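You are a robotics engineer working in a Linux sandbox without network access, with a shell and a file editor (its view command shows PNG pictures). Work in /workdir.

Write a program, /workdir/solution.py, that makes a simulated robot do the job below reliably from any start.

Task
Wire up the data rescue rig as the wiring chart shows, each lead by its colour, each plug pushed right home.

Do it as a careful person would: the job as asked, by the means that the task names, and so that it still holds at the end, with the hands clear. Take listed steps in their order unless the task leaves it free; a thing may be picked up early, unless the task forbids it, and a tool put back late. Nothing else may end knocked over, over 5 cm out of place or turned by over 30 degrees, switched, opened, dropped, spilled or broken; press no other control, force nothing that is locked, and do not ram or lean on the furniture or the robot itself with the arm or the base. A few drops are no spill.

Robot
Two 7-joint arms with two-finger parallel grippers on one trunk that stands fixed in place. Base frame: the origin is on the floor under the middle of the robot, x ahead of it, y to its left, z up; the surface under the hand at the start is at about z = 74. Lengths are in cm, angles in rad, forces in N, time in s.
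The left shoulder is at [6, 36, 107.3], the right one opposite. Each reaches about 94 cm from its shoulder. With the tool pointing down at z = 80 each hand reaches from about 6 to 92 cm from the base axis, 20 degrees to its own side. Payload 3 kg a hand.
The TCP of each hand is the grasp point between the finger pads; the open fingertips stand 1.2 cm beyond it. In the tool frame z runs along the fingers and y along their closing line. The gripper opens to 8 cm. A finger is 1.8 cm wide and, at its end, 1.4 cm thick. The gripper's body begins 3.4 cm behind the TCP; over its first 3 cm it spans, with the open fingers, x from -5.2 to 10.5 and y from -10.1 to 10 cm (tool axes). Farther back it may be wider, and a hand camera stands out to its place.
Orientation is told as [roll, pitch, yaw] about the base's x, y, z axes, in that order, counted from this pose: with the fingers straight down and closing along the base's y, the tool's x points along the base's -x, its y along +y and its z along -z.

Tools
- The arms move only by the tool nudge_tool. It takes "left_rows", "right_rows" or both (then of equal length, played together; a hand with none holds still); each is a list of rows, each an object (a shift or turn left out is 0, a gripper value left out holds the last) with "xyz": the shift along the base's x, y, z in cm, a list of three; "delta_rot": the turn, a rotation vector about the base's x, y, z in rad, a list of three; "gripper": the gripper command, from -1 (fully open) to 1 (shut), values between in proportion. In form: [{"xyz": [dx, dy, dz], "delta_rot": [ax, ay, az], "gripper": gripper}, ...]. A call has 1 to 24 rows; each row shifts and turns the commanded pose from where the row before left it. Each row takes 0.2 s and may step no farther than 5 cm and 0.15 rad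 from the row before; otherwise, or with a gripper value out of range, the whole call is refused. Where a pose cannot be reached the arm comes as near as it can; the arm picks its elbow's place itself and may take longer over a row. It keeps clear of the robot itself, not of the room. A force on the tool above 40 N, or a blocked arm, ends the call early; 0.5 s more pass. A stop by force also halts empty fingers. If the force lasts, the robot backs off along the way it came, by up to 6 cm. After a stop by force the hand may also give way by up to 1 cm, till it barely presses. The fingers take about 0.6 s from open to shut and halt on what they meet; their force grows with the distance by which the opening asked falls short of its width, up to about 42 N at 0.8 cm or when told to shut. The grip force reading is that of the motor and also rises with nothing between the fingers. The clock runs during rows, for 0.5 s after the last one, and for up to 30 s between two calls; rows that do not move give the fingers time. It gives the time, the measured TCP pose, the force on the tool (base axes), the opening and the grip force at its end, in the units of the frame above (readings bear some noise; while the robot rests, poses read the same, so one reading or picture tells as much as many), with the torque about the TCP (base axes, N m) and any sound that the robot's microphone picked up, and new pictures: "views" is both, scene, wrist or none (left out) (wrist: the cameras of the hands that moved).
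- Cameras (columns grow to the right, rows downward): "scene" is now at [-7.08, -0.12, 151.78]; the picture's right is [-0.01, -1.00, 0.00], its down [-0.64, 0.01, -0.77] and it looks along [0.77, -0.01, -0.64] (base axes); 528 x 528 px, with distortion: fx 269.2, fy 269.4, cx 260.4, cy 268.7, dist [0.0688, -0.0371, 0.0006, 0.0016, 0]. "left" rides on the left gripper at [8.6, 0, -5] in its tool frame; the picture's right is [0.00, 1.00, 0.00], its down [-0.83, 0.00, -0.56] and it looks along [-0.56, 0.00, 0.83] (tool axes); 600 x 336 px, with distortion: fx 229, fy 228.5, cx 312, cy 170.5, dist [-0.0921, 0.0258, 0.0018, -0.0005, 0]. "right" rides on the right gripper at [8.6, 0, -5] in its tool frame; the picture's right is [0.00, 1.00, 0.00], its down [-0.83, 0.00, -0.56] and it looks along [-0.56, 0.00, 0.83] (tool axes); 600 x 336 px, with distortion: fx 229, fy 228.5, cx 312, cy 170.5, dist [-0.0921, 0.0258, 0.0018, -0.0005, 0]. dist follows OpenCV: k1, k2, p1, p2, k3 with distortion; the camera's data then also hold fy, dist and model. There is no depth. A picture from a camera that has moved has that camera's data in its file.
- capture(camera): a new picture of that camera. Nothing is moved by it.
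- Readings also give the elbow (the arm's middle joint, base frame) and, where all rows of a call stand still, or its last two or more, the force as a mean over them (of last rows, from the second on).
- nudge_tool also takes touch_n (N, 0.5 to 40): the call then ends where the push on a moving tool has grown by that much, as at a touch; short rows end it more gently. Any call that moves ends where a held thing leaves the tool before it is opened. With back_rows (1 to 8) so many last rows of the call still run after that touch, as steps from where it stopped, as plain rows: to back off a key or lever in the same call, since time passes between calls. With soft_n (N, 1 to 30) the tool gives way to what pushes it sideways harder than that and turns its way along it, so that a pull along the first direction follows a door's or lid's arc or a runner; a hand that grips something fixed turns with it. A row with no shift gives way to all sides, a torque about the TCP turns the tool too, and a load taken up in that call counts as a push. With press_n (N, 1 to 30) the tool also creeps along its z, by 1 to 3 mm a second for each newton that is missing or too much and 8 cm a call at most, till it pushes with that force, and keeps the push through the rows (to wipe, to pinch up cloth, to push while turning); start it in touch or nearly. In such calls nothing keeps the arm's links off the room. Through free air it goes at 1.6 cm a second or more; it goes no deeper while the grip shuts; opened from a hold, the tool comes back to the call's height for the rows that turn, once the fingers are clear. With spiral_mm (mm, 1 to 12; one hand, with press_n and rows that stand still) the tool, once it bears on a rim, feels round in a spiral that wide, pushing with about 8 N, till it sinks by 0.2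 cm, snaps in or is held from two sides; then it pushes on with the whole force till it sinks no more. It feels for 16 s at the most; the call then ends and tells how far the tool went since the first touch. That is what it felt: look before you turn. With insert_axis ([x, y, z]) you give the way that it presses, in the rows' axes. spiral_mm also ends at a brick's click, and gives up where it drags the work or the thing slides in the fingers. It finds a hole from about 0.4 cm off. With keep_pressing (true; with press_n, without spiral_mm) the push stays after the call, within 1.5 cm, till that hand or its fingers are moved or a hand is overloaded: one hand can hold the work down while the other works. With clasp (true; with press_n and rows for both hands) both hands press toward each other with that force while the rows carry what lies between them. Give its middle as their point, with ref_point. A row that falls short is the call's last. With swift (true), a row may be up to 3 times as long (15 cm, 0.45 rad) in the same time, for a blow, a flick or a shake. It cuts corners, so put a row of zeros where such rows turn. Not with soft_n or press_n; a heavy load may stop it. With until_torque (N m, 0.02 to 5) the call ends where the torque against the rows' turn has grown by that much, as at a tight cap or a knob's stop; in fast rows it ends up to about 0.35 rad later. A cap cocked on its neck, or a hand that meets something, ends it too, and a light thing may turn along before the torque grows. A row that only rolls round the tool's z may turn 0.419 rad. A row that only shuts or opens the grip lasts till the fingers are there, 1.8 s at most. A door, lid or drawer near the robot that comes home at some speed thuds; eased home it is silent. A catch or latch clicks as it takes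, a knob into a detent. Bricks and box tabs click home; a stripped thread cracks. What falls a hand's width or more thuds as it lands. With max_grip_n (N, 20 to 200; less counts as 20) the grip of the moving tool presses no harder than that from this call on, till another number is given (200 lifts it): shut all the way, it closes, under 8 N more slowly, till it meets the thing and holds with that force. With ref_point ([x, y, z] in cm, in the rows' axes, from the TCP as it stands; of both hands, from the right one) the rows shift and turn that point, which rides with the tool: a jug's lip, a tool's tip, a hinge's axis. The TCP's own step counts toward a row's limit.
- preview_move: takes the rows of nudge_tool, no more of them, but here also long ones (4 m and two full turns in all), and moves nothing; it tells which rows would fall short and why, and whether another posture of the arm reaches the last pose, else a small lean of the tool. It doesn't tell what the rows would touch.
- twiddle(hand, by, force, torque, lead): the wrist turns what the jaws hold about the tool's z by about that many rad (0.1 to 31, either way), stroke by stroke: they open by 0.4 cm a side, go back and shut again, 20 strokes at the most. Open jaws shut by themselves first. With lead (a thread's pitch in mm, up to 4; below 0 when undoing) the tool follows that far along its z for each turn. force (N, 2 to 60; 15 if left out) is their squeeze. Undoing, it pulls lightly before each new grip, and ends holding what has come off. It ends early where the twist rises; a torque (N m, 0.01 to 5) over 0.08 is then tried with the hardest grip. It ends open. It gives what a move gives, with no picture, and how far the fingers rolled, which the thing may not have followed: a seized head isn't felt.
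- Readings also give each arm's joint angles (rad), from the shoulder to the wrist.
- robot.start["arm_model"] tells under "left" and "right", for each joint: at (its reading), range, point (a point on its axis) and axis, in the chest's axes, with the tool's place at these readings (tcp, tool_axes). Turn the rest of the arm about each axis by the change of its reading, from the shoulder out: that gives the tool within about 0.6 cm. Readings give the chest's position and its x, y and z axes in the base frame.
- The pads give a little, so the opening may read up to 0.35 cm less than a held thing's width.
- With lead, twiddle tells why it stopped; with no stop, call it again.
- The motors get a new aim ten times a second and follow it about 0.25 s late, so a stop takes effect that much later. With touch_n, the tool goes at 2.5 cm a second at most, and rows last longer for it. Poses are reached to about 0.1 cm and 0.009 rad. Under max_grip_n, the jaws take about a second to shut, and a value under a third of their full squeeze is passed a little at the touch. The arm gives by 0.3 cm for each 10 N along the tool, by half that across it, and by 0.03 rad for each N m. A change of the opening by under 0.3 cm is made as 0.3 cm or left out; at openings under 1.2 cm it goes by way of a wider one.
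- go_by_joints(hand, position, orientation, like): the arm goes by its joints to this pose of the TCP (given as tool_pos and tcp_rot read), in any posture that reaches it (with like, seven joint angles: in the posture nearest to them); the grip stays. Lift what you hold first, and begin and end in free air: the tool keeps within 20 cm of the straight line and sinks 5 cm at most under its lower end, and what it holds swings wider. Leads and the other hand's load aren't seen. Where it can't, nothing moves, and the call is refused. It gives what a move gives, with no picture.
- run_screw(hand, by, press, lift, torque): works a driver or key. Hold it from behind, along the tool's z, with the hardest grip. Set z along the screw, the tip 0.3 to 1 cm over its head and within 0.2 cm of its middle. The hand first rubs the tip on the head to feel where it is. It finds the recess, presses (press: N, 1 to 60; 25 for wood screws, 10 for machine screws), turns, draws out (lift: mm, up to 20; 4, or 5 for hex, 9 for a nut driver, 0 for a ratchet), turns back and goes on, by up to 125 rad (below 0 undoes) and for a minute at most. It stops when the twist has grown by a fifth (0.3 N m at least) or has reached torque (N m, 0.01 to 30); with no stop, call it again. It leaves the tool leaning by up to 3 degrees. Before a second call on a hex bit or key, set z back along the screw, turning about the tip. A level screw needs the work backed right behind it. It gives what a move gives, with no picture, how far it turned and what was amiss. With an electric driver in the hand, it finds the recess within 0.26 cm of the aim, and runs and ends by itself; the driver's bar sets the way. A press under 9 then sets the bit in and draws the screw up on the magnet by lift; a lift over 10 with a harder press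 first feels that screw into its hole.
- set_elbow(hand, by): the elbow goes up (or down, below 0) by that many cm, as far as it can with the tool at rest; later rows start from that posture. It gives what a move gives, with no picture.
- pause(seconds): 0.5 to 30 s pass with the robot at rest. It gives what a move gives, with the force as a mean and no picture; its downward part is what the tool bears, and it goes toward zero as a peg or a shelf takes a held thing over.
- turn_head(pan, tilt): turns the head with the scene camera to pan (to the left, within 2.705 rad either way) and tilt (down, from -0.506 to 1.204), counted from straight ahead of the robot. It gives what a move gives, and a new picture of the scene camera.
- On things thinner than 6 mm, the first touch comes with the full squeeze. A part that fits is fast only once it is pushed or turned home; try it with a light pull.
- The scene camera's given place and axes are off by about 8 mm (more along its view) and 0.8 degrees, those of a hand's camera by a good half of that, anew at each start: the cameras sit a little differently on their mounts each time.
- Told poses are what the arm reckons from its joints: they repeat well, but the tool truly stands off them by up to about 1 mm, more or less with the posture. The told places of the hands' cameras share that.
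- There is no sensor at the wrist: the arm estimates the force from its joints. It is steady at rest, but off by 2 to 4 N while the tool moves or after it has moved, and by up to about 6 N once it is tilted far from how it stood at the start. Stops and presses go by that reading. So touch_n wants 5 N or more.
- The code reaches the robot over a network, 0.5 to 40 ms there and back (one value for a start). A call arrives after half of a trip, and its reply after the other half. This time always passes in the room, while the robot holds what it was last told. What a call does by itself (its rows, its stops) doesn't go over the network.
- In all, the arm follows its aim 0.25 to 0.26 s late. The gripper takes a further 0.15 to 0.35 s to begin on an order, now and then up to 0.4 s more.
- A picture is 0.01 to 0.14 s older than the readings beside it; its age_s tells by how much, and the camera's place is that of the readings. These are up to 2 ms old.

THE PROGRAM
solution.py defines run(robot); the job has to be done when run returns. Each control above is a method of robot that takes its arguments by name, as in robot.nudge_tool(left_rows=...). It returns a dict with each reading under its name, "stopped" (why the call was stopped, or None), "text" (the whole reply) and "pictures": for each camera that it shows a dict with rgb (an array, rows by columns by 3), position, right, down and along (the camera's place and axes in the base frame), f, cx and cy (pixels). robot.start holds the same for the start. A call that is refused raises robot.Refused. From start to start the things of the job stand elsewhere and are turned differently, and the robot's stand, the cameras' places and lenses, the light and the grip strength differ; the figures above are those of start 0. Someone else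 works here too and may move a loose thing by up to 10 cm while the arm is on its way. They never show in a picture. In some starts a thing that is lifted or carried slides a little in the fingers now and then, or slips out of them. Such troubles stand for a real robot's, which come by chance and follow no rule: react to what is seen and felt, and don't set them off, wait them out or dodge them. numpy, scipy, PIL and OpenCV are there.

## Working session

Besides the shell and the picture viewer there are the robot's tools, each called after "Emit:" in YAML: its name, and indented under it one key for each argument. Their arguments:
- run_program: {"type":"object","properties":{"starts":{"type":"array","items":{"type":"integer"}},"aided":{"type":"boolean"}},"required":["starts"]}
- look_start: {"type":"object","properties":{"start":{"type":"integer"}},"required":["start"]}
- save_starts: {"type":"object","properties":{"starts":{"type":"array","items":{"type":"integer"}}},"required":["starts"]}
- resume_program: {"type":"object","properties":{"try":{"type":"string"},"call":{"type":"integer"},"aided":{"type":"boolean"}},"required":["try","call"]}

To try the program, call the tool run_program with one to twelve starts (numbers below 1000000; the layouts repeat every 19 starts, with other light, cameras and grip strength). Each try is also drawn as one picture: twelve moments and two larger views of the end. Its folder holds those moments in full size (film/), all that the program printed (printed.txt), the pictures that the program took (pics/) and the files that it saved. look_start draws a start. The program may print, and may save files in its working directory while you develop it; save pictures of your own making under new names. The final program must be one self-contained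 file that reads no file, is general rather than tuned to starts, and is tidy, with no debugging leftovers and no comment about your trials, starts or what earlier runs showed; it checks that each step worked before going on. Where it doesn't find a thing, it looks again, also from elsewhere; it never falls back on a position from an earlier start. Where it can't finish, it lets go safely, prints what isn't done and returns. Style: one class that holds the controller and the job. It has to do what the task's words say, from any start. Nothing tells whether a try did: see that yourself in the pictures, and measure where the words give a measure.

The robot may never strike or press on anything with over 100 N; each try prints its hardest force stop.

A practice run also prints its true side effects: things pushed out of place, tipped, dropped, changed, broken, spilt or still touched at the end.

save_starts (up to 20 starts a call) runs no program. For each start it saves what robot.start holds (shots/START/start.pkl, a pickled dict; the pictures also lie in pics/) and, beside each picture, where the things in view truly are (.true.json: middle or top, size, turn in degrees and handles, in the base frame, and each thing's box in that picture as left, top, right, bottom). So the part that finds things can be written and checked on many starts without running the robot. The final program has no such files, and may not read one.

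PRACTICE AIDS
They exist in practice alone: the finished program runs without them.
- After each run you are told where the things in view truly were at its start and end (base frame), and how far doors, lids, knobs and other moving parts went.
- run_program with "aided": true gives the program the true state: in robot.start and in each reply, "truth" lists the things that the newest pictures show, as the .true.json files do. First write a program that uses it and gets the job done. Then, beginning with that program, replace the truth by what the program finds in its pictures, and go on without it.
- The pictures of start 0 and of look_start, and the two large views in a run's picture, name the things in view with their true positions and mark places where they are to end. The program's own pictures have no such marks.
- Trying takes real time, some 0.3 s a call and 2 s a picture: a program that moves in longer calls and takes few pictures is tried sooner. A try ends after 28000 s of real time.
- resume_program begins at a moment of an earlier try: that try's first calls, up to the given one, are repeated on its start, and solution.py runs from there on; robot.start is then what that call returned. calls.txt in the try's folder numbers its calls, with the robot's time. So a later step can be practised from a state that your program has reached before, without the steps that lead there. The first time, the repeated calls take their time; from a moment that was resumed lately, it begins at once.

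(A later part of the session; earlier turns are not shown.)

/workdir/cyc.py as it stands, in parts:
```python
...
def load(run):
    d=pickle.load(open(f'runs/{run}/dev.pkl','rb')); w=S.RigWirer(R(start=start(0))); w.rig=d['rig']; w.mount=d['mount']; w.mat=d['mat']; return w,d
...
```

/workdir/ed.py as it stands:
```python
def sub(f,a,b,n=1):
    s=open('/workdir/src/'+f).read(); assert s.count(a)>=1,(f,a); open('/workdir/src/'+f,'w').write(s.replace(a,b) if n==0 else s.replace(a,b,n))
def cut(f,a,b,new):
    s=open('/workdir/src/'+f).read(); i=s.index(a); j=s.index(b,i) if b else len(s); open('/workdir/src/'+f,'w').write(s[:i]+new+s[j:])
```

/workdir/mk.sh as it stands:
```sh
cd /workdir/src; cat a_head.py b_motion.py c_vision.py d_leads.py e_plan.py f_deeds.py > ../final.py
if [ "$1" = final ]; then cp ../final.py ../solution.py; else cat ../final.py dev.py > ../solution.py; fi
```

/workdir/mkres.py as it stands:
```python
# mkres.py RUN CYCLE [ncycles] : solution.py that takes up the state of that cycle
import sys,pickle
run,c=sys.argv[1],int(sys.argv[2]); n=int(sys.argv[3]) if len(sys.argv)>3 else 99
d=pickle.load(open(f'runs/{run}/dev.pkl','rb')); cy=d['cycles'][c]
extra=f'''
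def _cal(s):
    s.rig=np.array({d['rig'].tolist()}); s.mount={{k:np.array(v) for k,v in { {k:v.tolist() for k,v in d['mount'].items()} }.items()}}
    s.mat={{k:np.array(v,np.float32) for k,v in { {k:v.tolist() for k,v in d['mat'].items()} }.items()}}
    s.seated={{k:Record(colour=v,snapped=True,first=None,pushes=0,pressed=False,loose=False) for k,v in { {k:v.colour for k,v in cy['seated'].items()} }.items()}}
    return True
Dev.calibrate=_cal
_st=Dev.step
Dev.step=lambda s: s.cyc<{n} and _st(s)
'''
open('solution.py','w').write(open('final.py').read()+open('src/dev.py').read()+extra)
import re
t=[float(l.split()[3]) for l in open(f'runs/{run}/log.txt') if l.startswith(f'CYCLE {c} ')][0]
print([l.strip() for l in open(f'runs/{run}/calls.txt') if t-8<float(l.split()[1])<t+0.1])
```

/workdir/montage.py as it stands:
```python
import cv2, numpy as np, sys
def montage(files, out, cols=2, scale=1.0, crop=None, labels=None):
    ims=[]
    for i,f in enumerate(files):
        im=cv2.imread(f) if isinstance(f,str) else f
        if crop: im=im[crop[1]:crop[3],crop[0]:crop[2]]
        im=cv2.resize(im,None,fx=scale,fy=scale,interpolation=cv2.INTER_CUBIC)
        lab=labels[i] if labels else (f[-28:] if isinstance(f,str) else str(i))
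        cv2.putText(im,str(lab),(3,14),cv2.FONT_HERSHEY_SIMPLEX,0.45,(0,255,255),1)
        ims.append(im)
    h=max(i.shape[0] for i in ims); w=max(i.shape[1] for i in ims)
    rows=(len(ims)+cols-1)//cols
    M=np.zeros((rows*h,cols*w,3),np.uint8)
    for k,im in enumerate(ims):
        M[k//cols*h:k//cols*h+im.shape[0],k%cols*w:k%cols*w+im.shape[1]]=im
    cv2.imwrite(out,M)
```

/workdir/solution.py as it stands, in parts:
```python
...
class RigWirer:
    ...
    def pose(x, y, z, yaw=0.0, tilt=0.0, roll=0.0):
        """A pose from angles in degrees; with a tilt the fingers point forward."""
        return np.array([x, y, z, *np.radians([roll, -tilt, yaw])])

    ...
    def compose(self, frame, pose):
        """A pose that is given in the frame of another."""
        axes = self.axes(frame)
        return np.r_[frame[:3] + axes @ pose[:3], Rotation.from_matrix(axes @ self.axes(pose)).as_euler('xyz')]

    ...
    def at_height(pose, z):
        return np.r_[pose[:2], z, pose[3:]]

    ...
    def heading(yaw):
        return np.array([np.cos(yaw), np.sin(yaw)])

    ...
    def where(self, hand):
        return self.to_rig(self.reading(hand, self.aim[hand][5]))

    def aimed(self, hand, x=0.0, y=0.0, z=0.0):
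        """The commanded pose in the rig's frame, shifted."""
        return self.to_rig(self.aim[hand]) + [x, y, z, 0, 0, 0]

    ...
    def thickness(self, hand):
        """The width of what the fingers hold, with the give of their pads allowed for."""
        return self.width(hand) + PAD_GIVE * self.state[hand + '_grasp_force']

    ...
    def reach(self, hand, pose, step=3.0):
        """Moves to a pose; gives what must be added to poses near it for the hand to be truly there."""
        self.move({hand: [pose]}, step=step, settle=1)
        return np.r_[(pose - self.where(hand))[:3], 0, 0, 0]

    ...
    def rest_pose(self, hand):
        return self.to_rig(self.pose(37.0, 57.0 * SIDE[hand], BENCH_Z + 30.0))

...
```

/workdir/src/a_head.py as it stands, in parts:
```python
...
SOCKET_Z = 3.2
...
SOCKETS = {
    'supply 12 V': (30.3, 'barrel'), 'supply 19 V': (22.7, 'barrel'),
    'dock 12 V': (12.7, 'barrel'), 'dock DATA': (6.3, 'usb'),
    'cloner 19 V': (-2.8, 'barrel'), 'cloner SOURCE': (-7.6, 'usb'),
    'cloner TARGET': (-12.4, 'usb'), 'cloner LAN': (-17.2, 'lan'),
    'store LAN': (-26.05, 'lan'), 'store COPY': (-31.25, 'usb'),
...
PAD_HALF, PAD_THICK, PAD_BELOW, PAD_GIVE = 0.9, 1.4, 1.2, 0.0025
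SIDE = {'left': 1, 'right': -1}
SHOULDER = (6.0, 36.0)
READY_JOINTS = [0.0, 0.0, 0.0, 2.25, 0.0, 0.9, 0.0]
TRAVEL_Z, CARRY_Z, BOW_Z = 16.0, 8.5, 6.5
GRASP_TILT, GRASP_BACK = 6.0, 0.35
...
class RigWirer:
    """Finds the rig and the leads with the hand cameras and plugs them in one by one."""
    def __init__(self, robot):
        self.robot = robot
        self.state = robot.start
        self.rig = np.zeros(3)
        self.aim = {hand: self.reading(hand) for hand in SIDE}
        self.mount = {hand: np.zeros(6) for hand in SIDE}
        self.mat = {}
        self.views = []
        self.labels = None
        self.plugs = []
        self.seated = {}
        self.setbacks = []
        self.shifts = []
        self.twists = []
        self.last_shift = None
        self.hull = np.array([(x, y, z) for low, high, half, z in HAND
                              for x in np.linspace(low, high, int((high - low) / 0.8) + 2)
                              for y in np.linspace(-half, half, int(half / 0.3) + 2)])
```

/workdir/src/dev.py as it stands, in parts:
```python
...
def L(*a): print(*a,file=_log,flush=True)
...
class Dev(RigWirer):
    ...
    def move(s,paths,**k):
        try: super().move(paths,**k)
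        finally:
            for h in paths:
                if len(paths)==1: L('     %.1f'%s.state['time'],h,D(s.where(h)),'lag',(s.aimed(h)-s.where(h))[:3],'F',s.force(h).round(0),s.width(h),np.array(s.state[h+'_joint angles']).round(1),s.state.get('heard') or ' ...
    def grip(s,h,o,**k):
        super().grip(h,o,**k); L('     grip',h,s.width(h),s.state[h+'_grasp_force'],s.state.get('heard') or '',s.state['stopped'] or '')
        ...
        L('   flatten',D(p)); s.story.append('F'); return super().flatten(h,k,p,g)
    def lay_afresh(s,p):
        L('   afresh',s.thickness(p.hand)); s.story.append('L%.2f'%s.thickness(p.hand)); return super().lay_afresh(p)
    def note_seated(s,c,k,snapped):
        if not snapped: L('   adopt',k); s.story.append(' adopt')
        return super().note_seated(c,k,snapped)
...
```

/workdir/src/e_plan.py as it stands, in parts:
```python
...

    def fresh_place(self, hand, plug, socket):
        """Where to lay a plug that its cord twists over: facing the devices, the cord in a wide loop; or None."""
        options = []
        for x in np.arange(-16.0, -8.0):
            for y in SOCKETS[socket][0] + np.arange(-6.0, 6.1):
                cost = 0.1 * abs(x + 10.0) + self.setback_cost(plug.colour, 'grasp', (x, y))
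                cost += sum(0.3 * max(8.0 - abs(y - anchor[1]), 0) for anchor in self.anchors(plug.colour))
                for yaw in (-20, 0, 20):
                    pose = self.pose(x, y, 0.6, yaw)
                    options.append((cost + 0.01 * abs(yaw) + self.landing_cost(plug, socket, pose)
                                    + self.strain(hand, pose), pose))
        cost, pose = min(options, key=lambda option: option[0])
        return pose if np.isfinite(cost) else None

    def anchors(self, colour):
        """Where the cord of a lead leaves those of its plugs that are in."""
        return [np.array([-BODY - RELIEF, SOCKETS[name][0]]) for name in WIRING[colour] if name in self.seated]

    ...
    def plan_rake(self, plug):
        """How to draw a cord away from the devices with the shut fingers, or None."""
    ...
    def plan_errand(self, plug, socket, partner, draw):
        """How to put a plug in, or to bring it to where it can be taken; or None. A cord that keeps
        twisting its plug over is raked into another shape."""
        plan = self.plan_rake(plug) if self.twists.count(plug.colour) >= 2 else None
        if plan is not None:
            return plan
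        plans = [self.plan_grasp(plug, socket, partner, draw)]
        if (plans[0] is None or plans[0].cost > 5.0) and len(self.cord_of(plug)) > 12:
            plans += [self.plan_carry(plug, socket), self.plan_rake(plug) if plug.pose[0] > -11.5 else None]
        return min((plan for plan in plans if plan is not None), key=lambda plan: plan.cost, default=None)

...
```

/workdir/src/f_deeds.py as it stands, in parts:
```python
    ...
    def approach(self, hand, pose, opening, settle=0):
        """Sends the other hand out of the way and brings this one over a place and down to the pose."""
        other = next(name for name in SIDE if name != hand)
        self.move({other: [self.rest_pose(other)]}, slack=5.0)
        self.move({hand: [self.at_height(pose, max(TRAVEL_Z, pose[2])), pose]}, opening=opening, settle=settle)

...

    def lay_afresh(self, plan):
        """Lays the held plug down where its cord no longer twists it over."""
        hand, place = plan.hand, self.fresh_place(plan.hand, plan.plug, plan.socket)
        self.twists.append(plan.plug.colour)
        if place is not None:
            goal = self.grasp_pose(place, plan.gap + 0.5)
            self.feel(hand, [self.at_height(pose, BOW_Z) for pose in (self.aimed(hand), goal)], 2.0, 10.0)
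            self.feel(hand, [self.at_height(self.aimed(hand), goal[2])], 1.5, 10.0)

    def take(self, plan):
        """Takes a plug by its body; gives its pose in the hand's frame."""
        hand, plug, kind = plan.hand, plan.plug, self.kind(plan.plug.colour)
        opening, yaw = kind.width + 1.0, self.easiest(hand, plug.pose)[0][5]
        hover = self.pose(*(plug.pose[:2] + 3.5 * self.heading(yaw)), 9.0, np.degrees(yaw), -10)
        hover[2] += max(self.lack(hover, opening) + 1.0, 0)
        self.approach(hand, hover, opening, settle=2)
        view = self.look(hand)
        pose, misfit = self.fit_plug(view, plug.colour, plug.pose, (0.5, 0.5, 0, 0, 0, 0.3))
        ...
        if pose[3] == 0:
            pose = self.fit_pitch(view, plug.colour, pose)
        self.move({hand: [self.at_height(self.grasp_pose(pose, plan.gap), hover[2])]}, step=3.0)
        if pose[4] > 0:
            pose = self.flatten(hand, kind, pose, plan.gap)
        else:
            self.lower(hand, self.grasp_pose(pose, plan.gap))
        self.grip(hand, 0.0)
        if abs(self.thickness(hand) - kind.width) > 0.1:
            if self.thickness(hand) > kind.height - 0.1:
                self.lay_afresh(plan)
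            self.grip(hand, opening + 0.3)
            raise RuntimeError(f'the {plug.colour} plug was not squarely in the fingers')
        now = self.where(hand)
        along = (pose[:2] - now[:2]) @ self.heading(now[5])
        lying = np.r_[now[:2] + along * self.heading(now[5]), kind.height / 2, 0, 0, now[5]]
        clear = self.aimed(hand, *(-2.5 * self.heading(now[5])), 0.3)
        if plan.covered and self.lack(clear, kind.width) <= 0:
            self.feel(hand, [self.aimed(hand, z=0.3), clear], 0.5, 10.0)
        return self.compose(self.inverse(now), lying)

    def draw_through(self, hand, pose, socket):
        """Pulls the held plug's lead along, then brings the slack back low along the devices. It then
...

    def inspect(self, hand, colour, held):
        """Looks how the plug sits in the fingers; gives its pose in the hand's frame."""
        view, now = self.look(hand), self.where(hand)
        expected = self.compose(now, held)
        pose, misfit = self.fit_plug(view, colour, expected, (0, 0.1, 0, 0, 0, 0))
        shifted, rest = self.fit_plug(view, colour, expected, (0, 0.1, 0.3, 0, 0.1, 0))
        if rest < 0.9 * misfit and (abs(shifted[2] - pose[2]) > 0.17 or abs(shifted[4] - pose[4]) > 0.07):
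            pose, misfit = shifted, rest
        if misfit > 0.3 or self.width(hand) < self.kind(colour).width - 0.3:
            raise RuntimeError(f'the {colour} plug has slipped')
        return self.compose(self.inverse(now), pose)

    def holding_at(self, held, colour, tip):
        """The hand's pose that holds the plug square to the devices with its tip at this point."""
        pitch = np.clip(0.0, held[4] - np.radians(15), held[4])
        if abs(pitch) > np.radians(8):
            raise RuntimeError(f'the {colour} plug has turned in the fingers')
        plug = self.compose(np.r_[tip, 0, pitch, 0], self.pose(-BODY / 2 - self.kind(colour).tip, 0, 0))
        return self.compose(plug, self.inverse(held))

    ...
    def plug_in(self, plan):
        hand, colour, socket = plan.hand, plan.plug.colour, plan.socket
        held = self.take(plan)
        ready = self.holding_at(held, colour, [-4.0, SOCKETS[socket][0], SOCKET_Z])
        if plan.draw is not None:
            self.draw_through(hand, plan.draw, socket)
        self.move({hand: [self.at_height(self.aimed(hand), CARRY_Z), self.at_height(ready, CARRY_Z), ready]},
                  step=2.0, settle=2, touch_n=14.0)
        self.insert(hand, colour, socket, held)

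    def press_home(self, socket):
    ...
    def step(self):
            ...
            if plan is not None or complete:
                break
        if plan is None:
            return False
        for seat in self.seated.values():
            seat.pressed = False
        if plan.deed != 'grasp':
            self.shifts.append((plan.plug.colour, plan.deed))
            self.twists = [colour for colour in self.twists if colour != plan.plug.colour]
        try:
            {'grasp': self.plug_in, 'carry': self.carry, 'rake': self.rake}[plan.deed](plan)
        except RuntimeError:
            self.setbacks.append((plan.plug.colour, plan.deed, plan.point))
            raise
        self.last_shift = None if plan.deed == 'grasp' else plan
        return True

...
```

View /workdir/v/cyc.png

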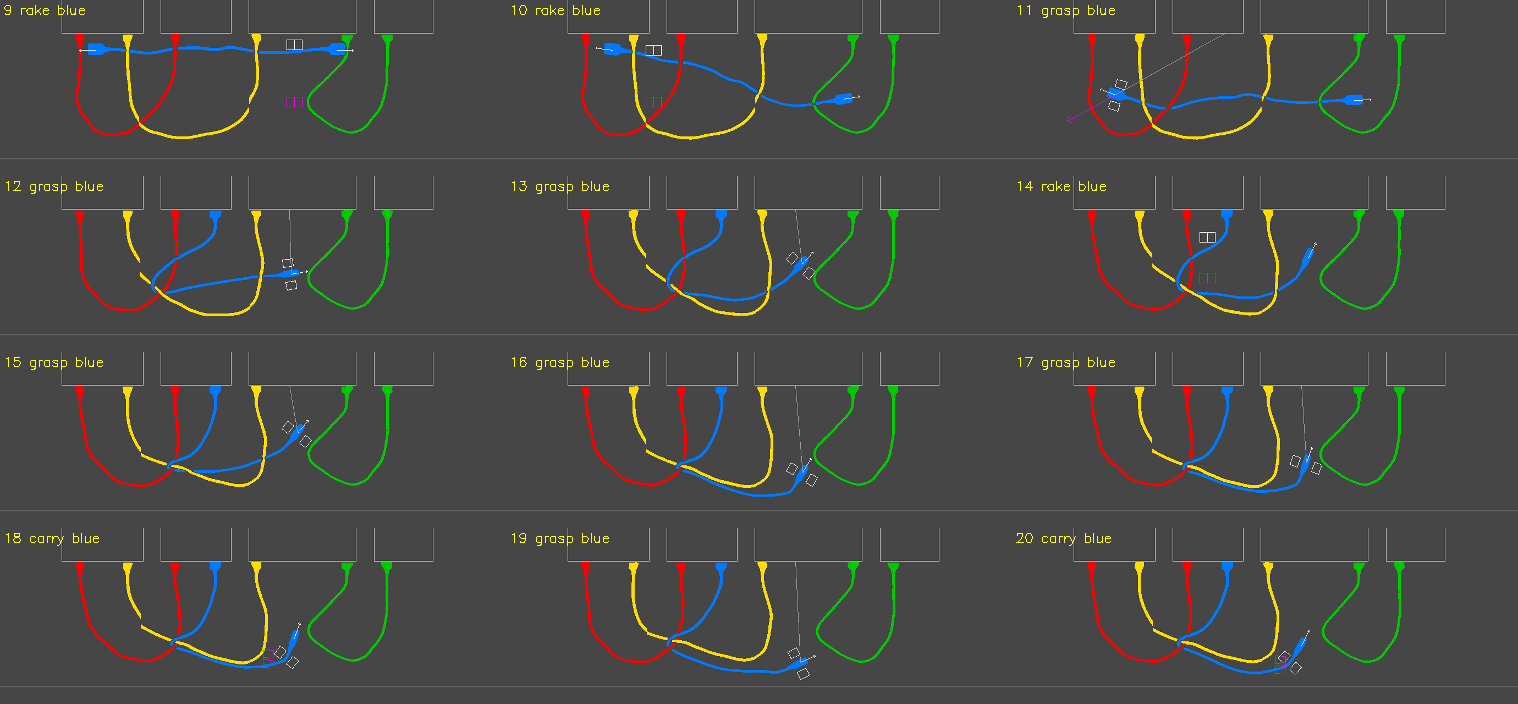

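View /workdir/v/a.png

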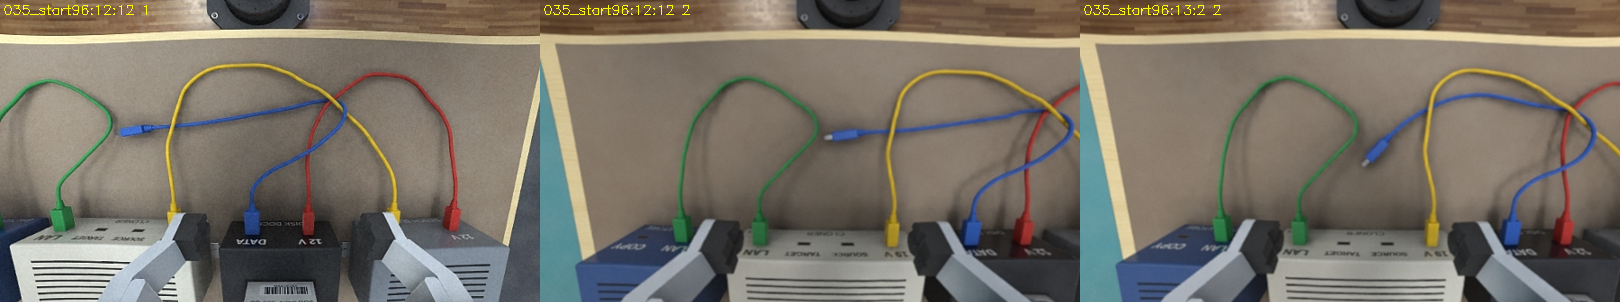

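```bash
cd /workdir && cp -r src src_035 && cat > e1.py <<'EOF'
from ed import *
cut('e_plan.py', "    def fresh_place(self", "    def anchors(self", '')
sub('e_plan.py', '''        """How to put a plug in, or to bring it to where it can be taken; or None. A cord that keeps
        twisting its plug over is raked into another shape."""
        plan = self.plan_rake(plug) if self.twists.count(plug.colour) >= 2 else None
        if plan is not None:
            return plan
''', '''        """How to put a plug in, or to bring it to where it can be taken; or None."""
''')
sub('f_deeds.py', '''            self.twists = [colour for colour in self.twists if colour != plan.plug.colour]
''', '')
sub('a_head.py', "        self.twists = []\n", "        self.turns = []\n")
sub('a_head.py', "SIDE = {'left': 1, 'right': -1}\n", "SIDE, OTHER = {'left': 1, 'right': -1}, {'left': 'right', 'right': 'left'}\n")
sub('f_deeds.py', '''        other = next(name for name in SIDE if name != hand)
        self.move({other: [self.rest_pose(other)]}, slack=5.0)
''', '''        self.move({OTHER[hand]: [self.rest_pose(OTHER[hand])]}, slack=5.0)
''')
cut('f_deeds.py', "    def lay_afresh(self", "    def take(self", '''    def is_square(self, hand, colour):
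        """Whether the fingers hold a plug by its sides, as they must to put it in."""
        return abs(self.thickness(hand) - self.kind(colour).width) < 0.1

''')
sub('f_deeds.py', '''        if abs(self.thickness(hand) - kind.width) > 0.1:
            if self.thickness(hand) > kind.height - 0.1:
                self.lay_afresh(plan)
            self.grip(hand, opening + 0.3)
            raise RuntimeError(f'the {plug.colour} plug was not squarely in the fingers')
''', '''        if not kind.height - 0.1 < self.thickness(hand) < np.hypot(kind.width, kind.height):
            self.grip(hand, opening + 0.3)
            raise RuntimeError(f'the {plug.colour} plug is not alone in the fingers')
''')
sub('f_deeds.py', '''        lying = np.r_[now[:2] + along * self.heading(now[5]), kind.height / 2, 0, 0, now[5]]
''', '''        high = kind.height if self.is_square(hand, plug.colour) else kind.width
        lying = np.r_[now[:2] + along * self.heading(now[5]), high / 2, 0, 0, now[5]]
''')
sub('f_deeds.py', '''    def inspect(self, hand, colour, held):''', '''    def turn_over(self, hand, colour, socket, held):
        """Has the other hand take a plug that is held askew or on its edge by its front, and turn it
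        flat between the opened fingers. Gives its pose in the hand's frame then."""
        helper, kind, side = OTHER[hand], self.kind(colour), SIDE[hand]
        y = np.clip(SOCKETS[socket][0], -18.0 - self.rig[1], 18.0 - self.rig[1])
        level = self.pose(-14.0, y, 11.0, -50 * side, GRASP_TILT)
        raised = level - [0, 0, 0, 0, np.radians(45), 0]
        self.move({hand: [self.at_height(self.aimed(hand), CARRY_Z), level, raised]}, step=2.0, settle=1, touch_n=14.0)
        axis = self.compose(self.where(hand), np.r_[0, 0, held[2], held[3:]])

        def helping(back, roll):
            rolled = self.compose(axis, self.pose(PAD_HALF + PAD_BELOW + 0.3 + back, 0, 0, roll=roll))
            return self.compose(rolled, self.pose(0, 0, 0, tilt=-90))

        self.turns.append(colour)
        flat = 90.0 * side
        first = flat + 90.0 * side * (-1) ** self.turns.count(colour) * (self.thickness(hand) < kind.width)
        self.move({helper: [helping(9.0, first)]}, opening=3.2)
        rise = (kind.width - kind.height) / 2
        try:
            offset = self.reach(helper, helping(2.5, first))
            self.move({helper: [helping(0.0, first) + offset]}, step=0.5, settle=1, touch_n=10.0)
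            self.grip(helper, 0.0)
            if self.thickness(helper) > 0.3:
                self.grip(hand, 3.2)
                self.move({helper: [helping(0.0, roll) + offset for roll in np.linspace(first, flat, 13)],
                           hand: [self.compose(self.aimed(hand), self.pose(0, 0, rise))]}, settle=1)
        finally:
            self.grip(hand, 0.0)
            self.grip(helper, 3.2)
            self.move({helper: [self.compose(self.aimed(helper), self.pose(0, 0, 9.0)), self.rest_pose(helper)]}, slack=5.0)
            self.move({hand: [level]})
        if not self.is_square(hand, colour):
            raise RuntimeError(f'the {colour} plug could not be turned flat')
        return held - [0, 0, rise, 0, 0, 0]

    def inspect(self, hand, colour, held):''')
sub('f_deeds.py', '''        ready = self.holding_at(held, colour, [-4.0, SOCKETS[socket][0], SOCKET_Z])
        if plan.draw is not None:
            self.draw_through(hand, plan.draw, socket)
''', '''        if plan.draw is not None:
            self.draw_through(hand, plan.draw, socket)
        if not self.is_square(hand, colour):
            held = self.turn_over(hand, colour, socket, held)
        ready = self.holding_at(held, colour, [-4.0, SOCKETS[socket][0], SOCKET_Z])
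''')
cut('dev.py', "    def lay_afresh(s,p):", "    def note_seated", '''    def turn_over(s,h,*a):
        L('   turn over',s.thickness(h)); s.story.append('T%.2f'%s.thickness(h)); return super().turn_over(h,*a)
''')
EOF
python3 e1.py && bash mk.sh && python3 mkres.py 035_start96 12 1 && cat >> solution.py <<'EOF'
_g=Dev.grip
def _grip(s,h,o,**k):
    _g(s,h,o,**k)
    if s.turns and s.where(h)[2]>8:
        for c in ('scene','left','right'): s.robot.capture(camera=c)
Dev.grip=_grip
EOF
python3 - <<'EOF'
import numpy as np, solution as S
w=S.RigWirer.__new__(S.RigWirer)
for side in (1,-1):
    axis=w.pose(-14,0,11,-50*side,45)
    for roll in (0,90*side,180*side):
        r=w.compose(w.compose(axis,w.pose(2.4,0,0,roll=roll)),w.pose(0,0,0,tilt=-90)); print(side,roll,r[:3].round(1),np.degrees(r[3:]).round(0))
EOF
```

```text
['305 485.6 s nudge_tool', '306 487.1 s nudge_tool', '307 489.6 s nudge_tool', '308 489.6 s capture', '309 489.6 s capture', '310 491.4 s nudge_tool']
1 0 [-12.9  -1.3  12.7] [  0.  45. -50.]
1 90 [-12.9  -1.3  12.7] [45.  0. 40.]
1 180 [-12.9  -1.3  12.7] [ -0. -45. 130.]
-1 0 [-12.9   1.3  12.7] [ 0. 45. 50.]
-1 -90 [-12.9   1.3  12.7] [-45.   0. -40.]
-1 -180 [-12.9   1.3  12.7] [  -0.  -45. -130.]
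```

Emit:
resume_program:
  try: "035_start96"
  call: 309

```text
start 96: the program ran to its end; ended at 567 s after 57 calls; force stops 0; side effects: none; picture: runs/036_start96/film.png
truly, at the start (base frame, cm): red lead middle [58.9, 4.9, 74.3]; red plug middle [59.6, 26.3, 74.6], turned -11.0 degrees; red plug middle [59.7, -16.6, 74.6], turned 171.0 degrees; yellow lead middle [53.4, 10.0, 74.3]; yellow plug middle [56.4, 35.3, 74.6], turned -7.0 degrees; yellow plug middle [50.5, -15.4, 74.6], turned 173.0 degrees; blue lead middle [65.4, 5.6, 74.2]; blue plug middle [65.4, 27.6, 74.5], turned 0.0 degrees; blue plug middle [65.4, -16.4, 74.5], turned 180.0 degrees; green lead middle [55.2, -7.1, 74.4]; green plug middle [61.4, 13.2, 74.7], turned -38.0 degrees; green plug middle [54.8, -29.0, 74.6], turned 172.0 degrees; lithium cell middle [66.7, -54.7, 75.3], turned 90.0 degrees; lithium cell middle [61.5, -54.7, 75.3], turned -90.0 degrees; lithium cell middle [71.9, -54.7, 75.3], turned -90.0 degrees; cleaning pen middle [64.9, 49.7, 80.3], turned -90.0 degrees
truly, at the end (base frame, cm): red lead middle [56.9, 18.9, 75.5]; red plug middle [67.2, 12.7, 77.2], turned -90.0 degrees; yellow lead middle [56.4, 6.5, 75.6]; yellow plug middle [67.2, -2.8, 77.2], turned -90.0 degrees; blue lead middle [58.1, 3.2, 75.5]; blue plug middle [67.2, 6.3, 77.2], turned -90.0 degrees; blue plug middle [67.2, -7.6, 77.2], turned -90.0 degrees; green lead middle [56.8, -19.0, 75.5]; green plug middle [67.4, -17.2, 77.2], turned -90.0 degrees; green plug middle [67.4, -26.1, 77.2], turned -90.0 degrees; soft brush middle [55.0, 56.3, 79.9], turned -90.0 degrees; screen cleaner middle [58.3, 49.7, 79.6], turned -90.0 degrees; swab tube middle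 [61.6, 56.3, 79.7], turned -90.0 degrees; cleaning pen middle [64.9, 49.7, 80.3], turned -90.0 degrees; lithium cell middle [61.5, -54.7, 75.3], turned -90.0 degrees; lithium cell middle [61.5, -64.3, 75.3], turned 90.0 degrees
All eight plugs are home.
 0:g-bT1.01.
```

```bash
cd /workdir && cut -c1-220 runs/036_start96/log.txt; ls runs/036_start96/pics | grep png | tr '\n' ' '; python3 - <<'EOF'
import cv2,glob
from montage import *
F=sorted(glob.glob('runs/036_start96/pics/*.png'))
F=[f for f in F if 1][5:17]
ims=[cv2.imread(f) for f in F]
ims=[cv2.resize(i[150:400,130:400] ,(360,336)) if 'scene' in f else i for i,f in zip(ims,F)]
ims=[cv2.copyMakeBorder(i,0,0,0,600-i.shape[1],0) for i in ims]
montage(ims,'v/a.png',cols=3,scale=0.8,labels=[f.split('/')[-1] for f in F])
EOF
```

```text
CYCLE 0 t 492.4 pic 0 cpu 0.0 seats g0.01 g-0.06 y0.01 y-0.04 r0.05 r-0.08 b-0.09
  plugs [('b', -11.8, -8.0, -81.0, 90.0, 0.16)]
  PLAN grasp blue [-11.81  -8.05   0.85  90.     0.   -80.99] cost 2.9 {'socket': 'cloner SOURCE', 'hand': 'right', 'gap': 0.15, 'draw': None, 'covered': np.True_}
     495.9 left [-31.63  57.12  30.05  -0.17   0.11  -0.21] lag [ 0.11 -0.04 -0.05] F [ 1. -1. -0.] 8.0 [-0.4 -0.5 -0.2  2.7 -0.1  1.  -0.5]  
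     499.4 right [-11.21 -11.55   9.01   0.     9.91 -81.  ] lag [-0.05  0.04 -0.01] F [ 1.  0. -2.] 2.7 [ 0.6  0.4 -0.2  2.2  0.5  0.5  1.4]  
   fit pic 4 blue guess [-11.81  -8.05   0.85  90.     0.   -80.99] -> [-11.75  -8.07   0.85  90.     0.   -82.68] 0.16
     501.4 right [-11.76  -7.71   8.94   0.    -5.9  -82.77] lag [-0.04 -0.01  0.06] F [ 2.  1. -1.] 2.7 [ 0.9  0.5 -0.4  2.1  0.2  0.6  1.9]  
     502.5 right [-11.76  -7.68   4.04   0.    -5.9  -82.77] lag [-0.04 -0.04 -0.  ] F [ 1.  1. -0.] 2.7 [ 0.9  0.6 -0.3  2.   0.2  0.6  1.9]  
     505.0 right [-11.81  -7.72   1.39   0.    -5.9  -82.77] lag [-0.02 -0.05  0.05] F [ 0. -1. -1.] 2.7 [ 0.9  0.7 -0.3  2.   0.2  0.5  1.8]  
     grip right 0.93 31.2  
     508.0 right [-12.07  -5.22   1.74   0.    -5.9  -82.77] lag [-0.07 -0.07 -0.  ] F [ 2.  1. -1.] 0.93 [ 0.9  0.7 -0.3  2.   0.3  0.5  1.9]  
   turn over 1.0070000000000001
     518.2 right [-13.95  -7.55  11.07   0.17 -50.88  50.04] lag [-0.05 -0.05 -0.07] F [ 2.  0. -2.] 0.93 [ 0.9  0.4 -0.4  2.3  2.4  0.5 -2.6]  
     521.7 left [-8.71 -1.   18.73  0.69 45.32 50.73] lag [ 0.22 -0.03  0.04] F [-0.  0.  1.] 3.22 [0.1 0.7 0.4 1.6 0.6 1.2 1. ]  
     523.0 left [-11.55  -4.46  14.19   0.29  45.32  50.5 ] lag [ 0.11 -0.09 -0.02] F [ 0. -0.  0.] 3.22 [0.2 0.7 0.4 1.7 0.6 1.1 1. ]  
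     524.9 left [-12.58  -5.87  12.38   0.29  45.32  50.5 ] lag [ 0.12 -0.13  0.01] F [-0.  1.  0.] 3.22 [0.2 0.7 0.4 1.7 0.6 1.  1. ]  
     grip left 0.9 30.6  
     grip right 3.22 0.0  
     grip right 1.62 30.8  
     grip left 3.19 0.1  
     538.6 left [-31.71  57.12  29.99  -0.17   0.29   0.13] lag [ 0.19 -0.04  0.01] F [ 1. -0.  1.] 3.19 [-0.9 -0.5  0.3  2.7  0.2  1.  -0.7]  
     540.5 right [-13.91  -7.64  11.     0.    -6.02  49.81] lag [-0.09  0.04  0.  ] F [ 1.  1. -1.] 1.62 [ 1.2  0.5 -0.6  2.2  0.6  0.5 -0.8]  
     547.1 right [-6.67 -7.62  4.14  0.11 -5.79  0.3 ] lag [-0.02  0.02 -0.05] F [1. 0. 1.] 1.62 [ 1.2  0.8 -0.7  1.9  0.8  0.6 -0. ]  
   fit pic 5 blue guess [-6.28 -7.61  3.25  0.11  0.11  0.32] -> [-6.28 -7.65  3.25  0.11  0.11  0.32] 0.15
   fit pic 5 blue guess [-6.28 -7.61  3.25  0.11  0.11  0.32] -> [-6.28 -7.65  3.26  0.11 -2.14  0.32] 0.14
     548.4 right [-4.14 -7.59  4.04  0.11 -5.79  0.3 ] lag [-0.05  0.02  0.05] F [ 1.  1. -0.] 1.62 [ 1.1  0.9 -0.7  1.8  0.8  0.6 -0. ]  
     549.5 right [-3.54 -7.57  4.12  0.11 -5.79  0.3 ] lag [-0.1   0.02  0.02] F [ 0.  1. -0.] 1.62 [ 1.1  0.9 -0.7  1.8  0.8  0.6 -0. ]  
   start push [-2.69 -7.57  4.09  0.   -5.9   0.  ]
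     550.4 right [-3.36 -7.55  4.12  0.11 -5.79  0.3 ] lag [-0.03  0.    0.  ] F [ 1. -0.  1.] 1.62 [ 1.1  0.9 -0.7  1.8  0.8  0.7 -0. ]  
     551.3 right [-3.06 -7.59  4.09  0.11 -5.79  0.3 ] lag [-0.08  0.04  0.03] F [-1.  1. -2.] 1.62 [ 1.1  0.9 -0.7  1.8  0.8  0.7 -0. ]  
     552.2 right [-2.85 -7.55  4.06  0.11 -5.79  0.3 ] lag [-0.04  0.    0.06] F [ 0.  2. -1.] 1.62 [ 1.1  0.9 -0.7  1.8  0.8  0.7 -0. ]  
     553.1 right [-2.63 -7.58  4.12  0.11 -5.79  0.3 ] lag [-0.01  0.03  0.  ] F [1. 1. 1.] 1.62 [ 1.1  0.9 -0.7  1.8  0.8  0.7 -0. ]  
     554.0 right [-2.36 -7.53  4.04  0.11 -5.67  0.3 ] lag [-0.03 -0.02  0.08] F [-2. -1.  0.] 1.62 [ 1.1  0.9 -0.7  1.8  0.8  0.7 -0. ]  
     554.9 right [-2.25 -7.53  4.05  0.   -5.67  0.25] lag [ 0.11 -0.02  0.07] F [-5. -0.  1.] 1.62 [ 1.1  0.9 -0.7  1.7  0.8  0.7 -0. ]  
     555.8 right [-2.11 -7.58  4.07  0.   -5.61  0.19] lag [0.22 0.03 0.05] F [-10.  -1.   2.] 1.62 [ 1.1  0.9 -0.7  1.7  0.8  0.7 -0. ]  
     556.8 right [-2.   -7.55  4.04 -0.11 -5.61  0.13] lag [0.36 0.   0.08] F [-15.  -3.   4.] 1.62 [ 1.1  0.9 -0.7  1.7  0.8  0.7 -0. ]  
     557.6 right [-1.56 -7.56  4.07 -0.11 -5.79  0.13] lag [0.17 0.01 0.05] F [-9. -2.  2.] 1.62 [ 1.1  0.9 -0.7  1.7  0.8  0.7 -0. ] snap 
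     558.5 right [-1.55 -7.56  4.08 -0.11 -5.61  0.08] lag [0.41 0.01 0.04] F [-16.  -3.   4.] 1.62 [ 1.1  0.9 -0.7  1.7  0.8  0.7 -0. ]  
     559.5 right [-1.55 -7.56  4.08 -0.11 -5.39  0.19] lag [0.66 0.01 0.04] F [-22.  -3.   6.] 1.62 [ 1.1  0.9 -0.7  1.7  0.8  0.7 -0. ]  
     560.4 right [-1.55 -7.56  4.07 -0.11 -5.73  0.13] lag [0.21 0.01 0.05] F [-9. -2.  2.] 1.62 [ 1.1  0.9 -0.7  1.7  0.8  0.7 -0. ]  
   push (True, np.float64(1.1401145940593864))
     grip right 2.73 0.0  
     563.7 right [-1.29 -7.58 16.03  0.11 -5.9   0.13] lag [-0.05  0.03 -0.03] F [ 1.  0. -1.] 2.73 [ 1.2  0.7 -0.8  1.8  0.7  0.8  0.1]  
349_right.png 351_left.png 352_right.png 354_left.png 355_right.png 358_right.png 371_scene.png 372_left.png 373_right.png 375_scene.png 376_left.png 377_right.png 380_scene.png 381_left.png 382_right.png 384_scene.png 385_left.png 386_right.png 390_right.png 
```

View /workdir/v/a.png

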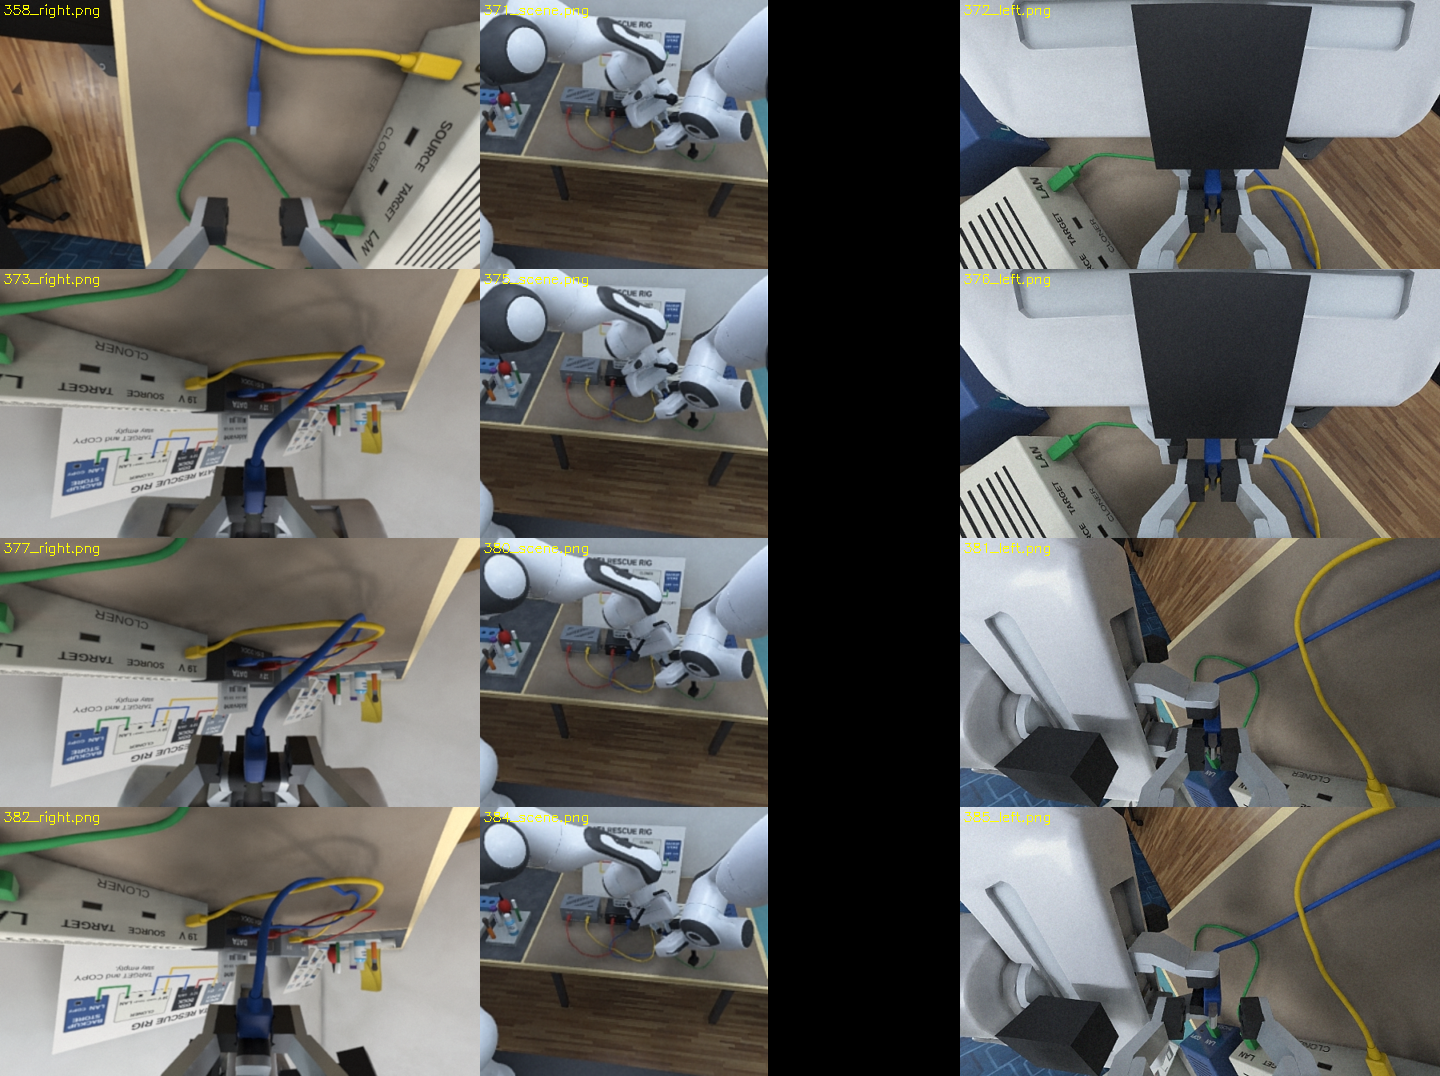

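```bash
cd /workdir && cat > mkres2.py <<'EOF'
# mkres2.py ncycles RUN:CYCLE ... : one solution.py for several resumes, told apart by the clock
import sys,pickle
n=int(sys.argv[1]); states={}
for a in sys.argv[2:]:
    run,c=a.split(':'); c=int(c)
    d=pickle.load(open(f'runs/{run}/dev.pkl','rb')); cy=d['cycles'][c]
    t=[float(l.split()[3]) for l in open(f'runs/{run}/log.txt') if l.startswith(f'CYCLE {c} ')][0]
    call=[l.split() for l in open(f'runs/{run}/calls.txt') if float(l.split()[1])<t+0.1][-1]
    print(run,c,call)
    states[t]=(d['rig'].tolist(),{k:v.tolist() for k,v in d['mount'].items()},{k:v.tolist() for k,v in d['mat'].items()},{k:v.colour for k,v in cy['seated'].items()})
extra=f'''
def _cal(s):
    S={states}
    rig,mount,mat,seated=S[min(S,key=lambda t:abs(t-s.state['time']))]
    s.rig=np.array(rig); s.mount={{k:np.array(v) for k,v in mount.items()}}; s.mat={{k:np.array(v,np.float32) for k,v in mat.items()}}
    s.seated={{k:Record(colour=v,snapped=True,first=None,pushes=0,pressed=False,loose=False) for k,v in seated.items()}}
    return True
Dev.calibrate=_cal
_st=Dev.step
Dev.step=lambda s: s.cyc<{n} and _st(s)
'''
open('solution.py','w').write(open('final.py').read()+open('src/dev.py').read()+extra)
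EOF
python3 mkres2.py 1 034_start77:3 025_start80:12 035_start118:9 035_start97:11 025_start77:11
```

```text
034_start77 3 ['350', '536.5', 's', 'capture']
025_start80 12 ['297', '487.1', 's', 'capture']
035_start118 9 ['256', '426.7', 's', 'capture']
035_start97 11 ['302', '465.9', 's', 'capture']
025_start77 11 ['297', '458.7', 's', 'capture']
```

Emit:
resume_program:
  try: "025_start80"
  call: 297

```text
start 80: the program ran to its end; ended at 561 s after 45 calls; force stops 0; side effects: none; picture: runs/037_start80/film.png
truly, at the start (base frame, cm): red lead middle [49.8, 4.1, 74.4]; red plug middle [55.5, 25.3, 74.6], turned -15.0 degrees; red plug middle [43.4, -16.8, 74.6], turned 163.0 degrees; yellow lead middle [50.3, 7.0, 74.3]; yellow plug middle [49.4, 32.5, 74.6], turned 2.0 degrees; yellow plug middle [51.4, -18.5, 74.6], turned -178.0 degrees; blue lead middle [60.8, -10.3, 74.2]; blue plug middle [60.6, 11.7, 74.5], turned 1.0 degrees; blue plug middle [61.1, -32.3, 74.5], turned -179.0 degrees; green lead middle [54.1, -7.0, 74.3]; green plug middle [55.2, 15.2, 74.6], turned -3.0 degrees; green plug middle [53.1, -29.2, 74.6], turned 177.0 degrees; screen cleaner middle [53.3, 54.7, 79.6], turned -90.0 degrees; cleaning pen middle [59.9, 54.7, 80.3], turned -90.0 degrees; lithium cell middle [66.9, -49.7, 75.3], turned -90.0 degrees; lithium cell middle [61.7, -49.7, 75.3], turned 90.0 degrees
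truly, at the end (base frame, cm): red lead middle [54.5, 22.5, 75.7]; red plug middle [62.2, 35.3, 77.2], turned 90.0 degrees; red plug middle [62.2, 17.7, 77.2], turned -90.0 degrees; yellow lead middle [50.4, 14.7, 75.2]; yellow plug middle [62.2, 27.7, 77.2], turned -90.0 degrees; yellow plug middle [62.2, 2.2, 77.2], turned -90.0 degrees; blue lead middle [51.4, 3.4, 75.4]; blue plug middle [62.2, 11.3, 77.2], turned -90.0 degrees; blue plug middle [62.2, -2.6, 77.2], turned -90.0 degrees; green lead middle [47.8, -23.1, 74.9]; green plug middle [46.2, -8.6, 74.6], turned -20.0 degrees; green plug middle [62.4, -21.1, 77.2], turned -90.0 degrees; soft brush middle [50.0, 61.3, 79.9], turned -90.0 degrees; screen cleaner middle [53.3, 54.7, 79.6], turned -90.0 degrees; swab tube middle [56.6, 61.3, 79.7], turned -90.0 degrees; cleaning pen middle [59.9, 54.7, 80.3], turned -90.0 degrees
Not done: green into cloner LAN
 0:g-bT1.89.
```

Emit:
resume_program:
  try: "035_start118"
  call: 256

```text
start 118: the program ran to its end; ended at 479 s after 26 calls; force stops 0; side effects: none; picture: runs/038_start118/film.png
truly, at the start (base frame, cm): red lead middle [49.8, 4.1, 74.4]; red plug middle [55.5, 25.3, 74.6], turned -15.0 degrees; red plug middle [43.4, -16.8, 74.6], turned 163.0 degrees; yellow lead middle [50.3, 7.0, 74.3]; yellow plug middle [49.4, 32.5, 74.6], turned 2.0 degrees; yellow plug middle [51.4, -18.5, 74.6], turned -178.0 degrees; blue lead middle [60.8, -10.3, 74.2]; blue plug middle [60.6, 11.7, 74.5], turned 1.0 degrees; blue plug middle [61.1, -32.3, 74.5], turned -179.0 degrees; green lead middle [54.1, -7.0, 74.3]; green plug middle [55.2, 15.2, 74.6], turned -3.0 degrees; green plug middle [53.1, -29.2, 74.6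], turned 177.0 degrees; cleaning pen middle [59.9, 54.7, 80.3], turned -90.0 degrees; screen cleaner middle [53.3, 54.7, 79.6], turned -90.0 degrees; wiring chart middle [88.1, 12.6, 87.3], turned -88.0 degrees; swab tube middle [56.6, 61.3, 79.7], turned -90.0 degrees
truly, at the end (base frame, cm): red lead middle [54.5, 22.1, 75.8]; red plug middle [62.2, 35.3, 77.2], turned 84.0 degrees; red plug middle [62.2, 17.7, 77.2], turned -90.0 degrees; yellow lead middle [50.4, 14.5, 75.2]; yellow plug middle [62.2, 27.7, 77.2], turned -90.0 degrees; yellow plug middle [62.2, 2.2, 77.2], turned -90.0 degrees; blue lead middle [52.2, -1.6, 75.2]; blue plug middle [60.2, 11.5, 74.5], turned -46.0 degrees; blue plug middle [62.2, -2.6, 77.2], turned -90.0 degrees; green lead middle [51.4, -22.1, 75.3]; green plug middle [56.3, -8.2, 74.6], turned -44.0 degrees; green plug middle [62.4, -21.1, 77.2], turned -90.0 degrees; soft brush middle [50.0, 61.3, 79.9], turned -90.0 degrees; screen cleaner middle [53.3, 54.7, 79.6], turned -90.0 degrees; swab tube middle [56.6, 61.3, 79.7], turned -90.0 degrees; cleaning pen middle [59.9, 54.7, 80.3], turned -90.0 degrees
Trying again: the green plug could not be turned flat
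Not done: blue into dock DATA, green into cloner LAN
 0:g-gT1.29!
```

Emit:
resume_program:
  try: "034_start77"
  call: 350

```text
start 77: the program ran to its end; ended at 609 s after 44 calls; force stops 0; side effects: none; picture: runs/039_start77/film.png
truly, at the start (base frame, cm): red lead middle [58.9, 4.9, 74.3]; red plug middle [59.6, 26.4, 74.6], turned -11.0 degrees; red plug middle [59.7, -16.6, 74.6], turned 171.0 degrees; yellow lead middle [53.4, 10.0, 74.3]; yellow plug middle [56.4, 35.3, 74.6], turned -7.0 degrees; yellow plug middle [50.5, -15.4, 74.6], turned 173.0 degrees; blue lead middle [65.4, 5.6, 74.2]; blue plug middle [65.4, 27.6, 74.5], turned 0.0 degrees; blue plug middle [65.4, -16.4, 74.5], turned 180.0 degrees; green lead middle [55.2, -7.1, 74.4]; green plug middle [61.4, 13.2, 74.7], turned -38.0 degrees; green plug middle [54.8, -29.0, 74.6], turned 172.0 degrees; lithium cell middle [61.5, -54.7, 75.3], turned -90.0 degrees; lithium cell middle [66.7, -54.7, 75.3], turned 90.0 degrees; lithium cell middle [71.9, -54.7, 75.3], turned -90.0 degrees; screen cleaner middle [58.3, 49.7, 79.6], turned -90.0 degrees
truly, at the end (base frame, cm): red lead middle [56.2, 22.1, 75.3]; red plug middle [67.2, 30.3, 77.2], turned -90.0 degrees; red plug middle [67.2, 12.7, 77.1], turned -90.0 degrees; yellow lead middle [55.3, 9.5, 75.3]; yellow plug middle [67.2, 22.7, 77.2], turned -90.0 degrees; yellow plug middle [67.2, -2.8, 77.2], turned -90.0 degrees; blue lead middle [57.8, -5.1, 76.0]; blue plug middle [67.2, 6.3, 77.2], turned 90.0 degrees; blue plug middle [67.2, -7.6, 77.2], turned -90.0 degrees; green lead middle [56.5, -19.1, 75.8]; green plug middle [67.4, -17.1, 77.2], turned -91.0 degrees; green plug middle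 [67.4, -26.1, 77.2], turned -90.0 degrees; soft brush middle [55.0, 56.3, 79.9], turned -90.0 degrees; screen cleaner middle [58.3, 49.7, 79.6], turned -90.0 degrees; swab tube middle [61.6, 56.3, 79.7], turned -90.0 degrees; cleaning pen middle [64.9, 49.7, 80.3], turned -90.0 degrees
All eight plugs are home.
 0:g-bT1.91.
```

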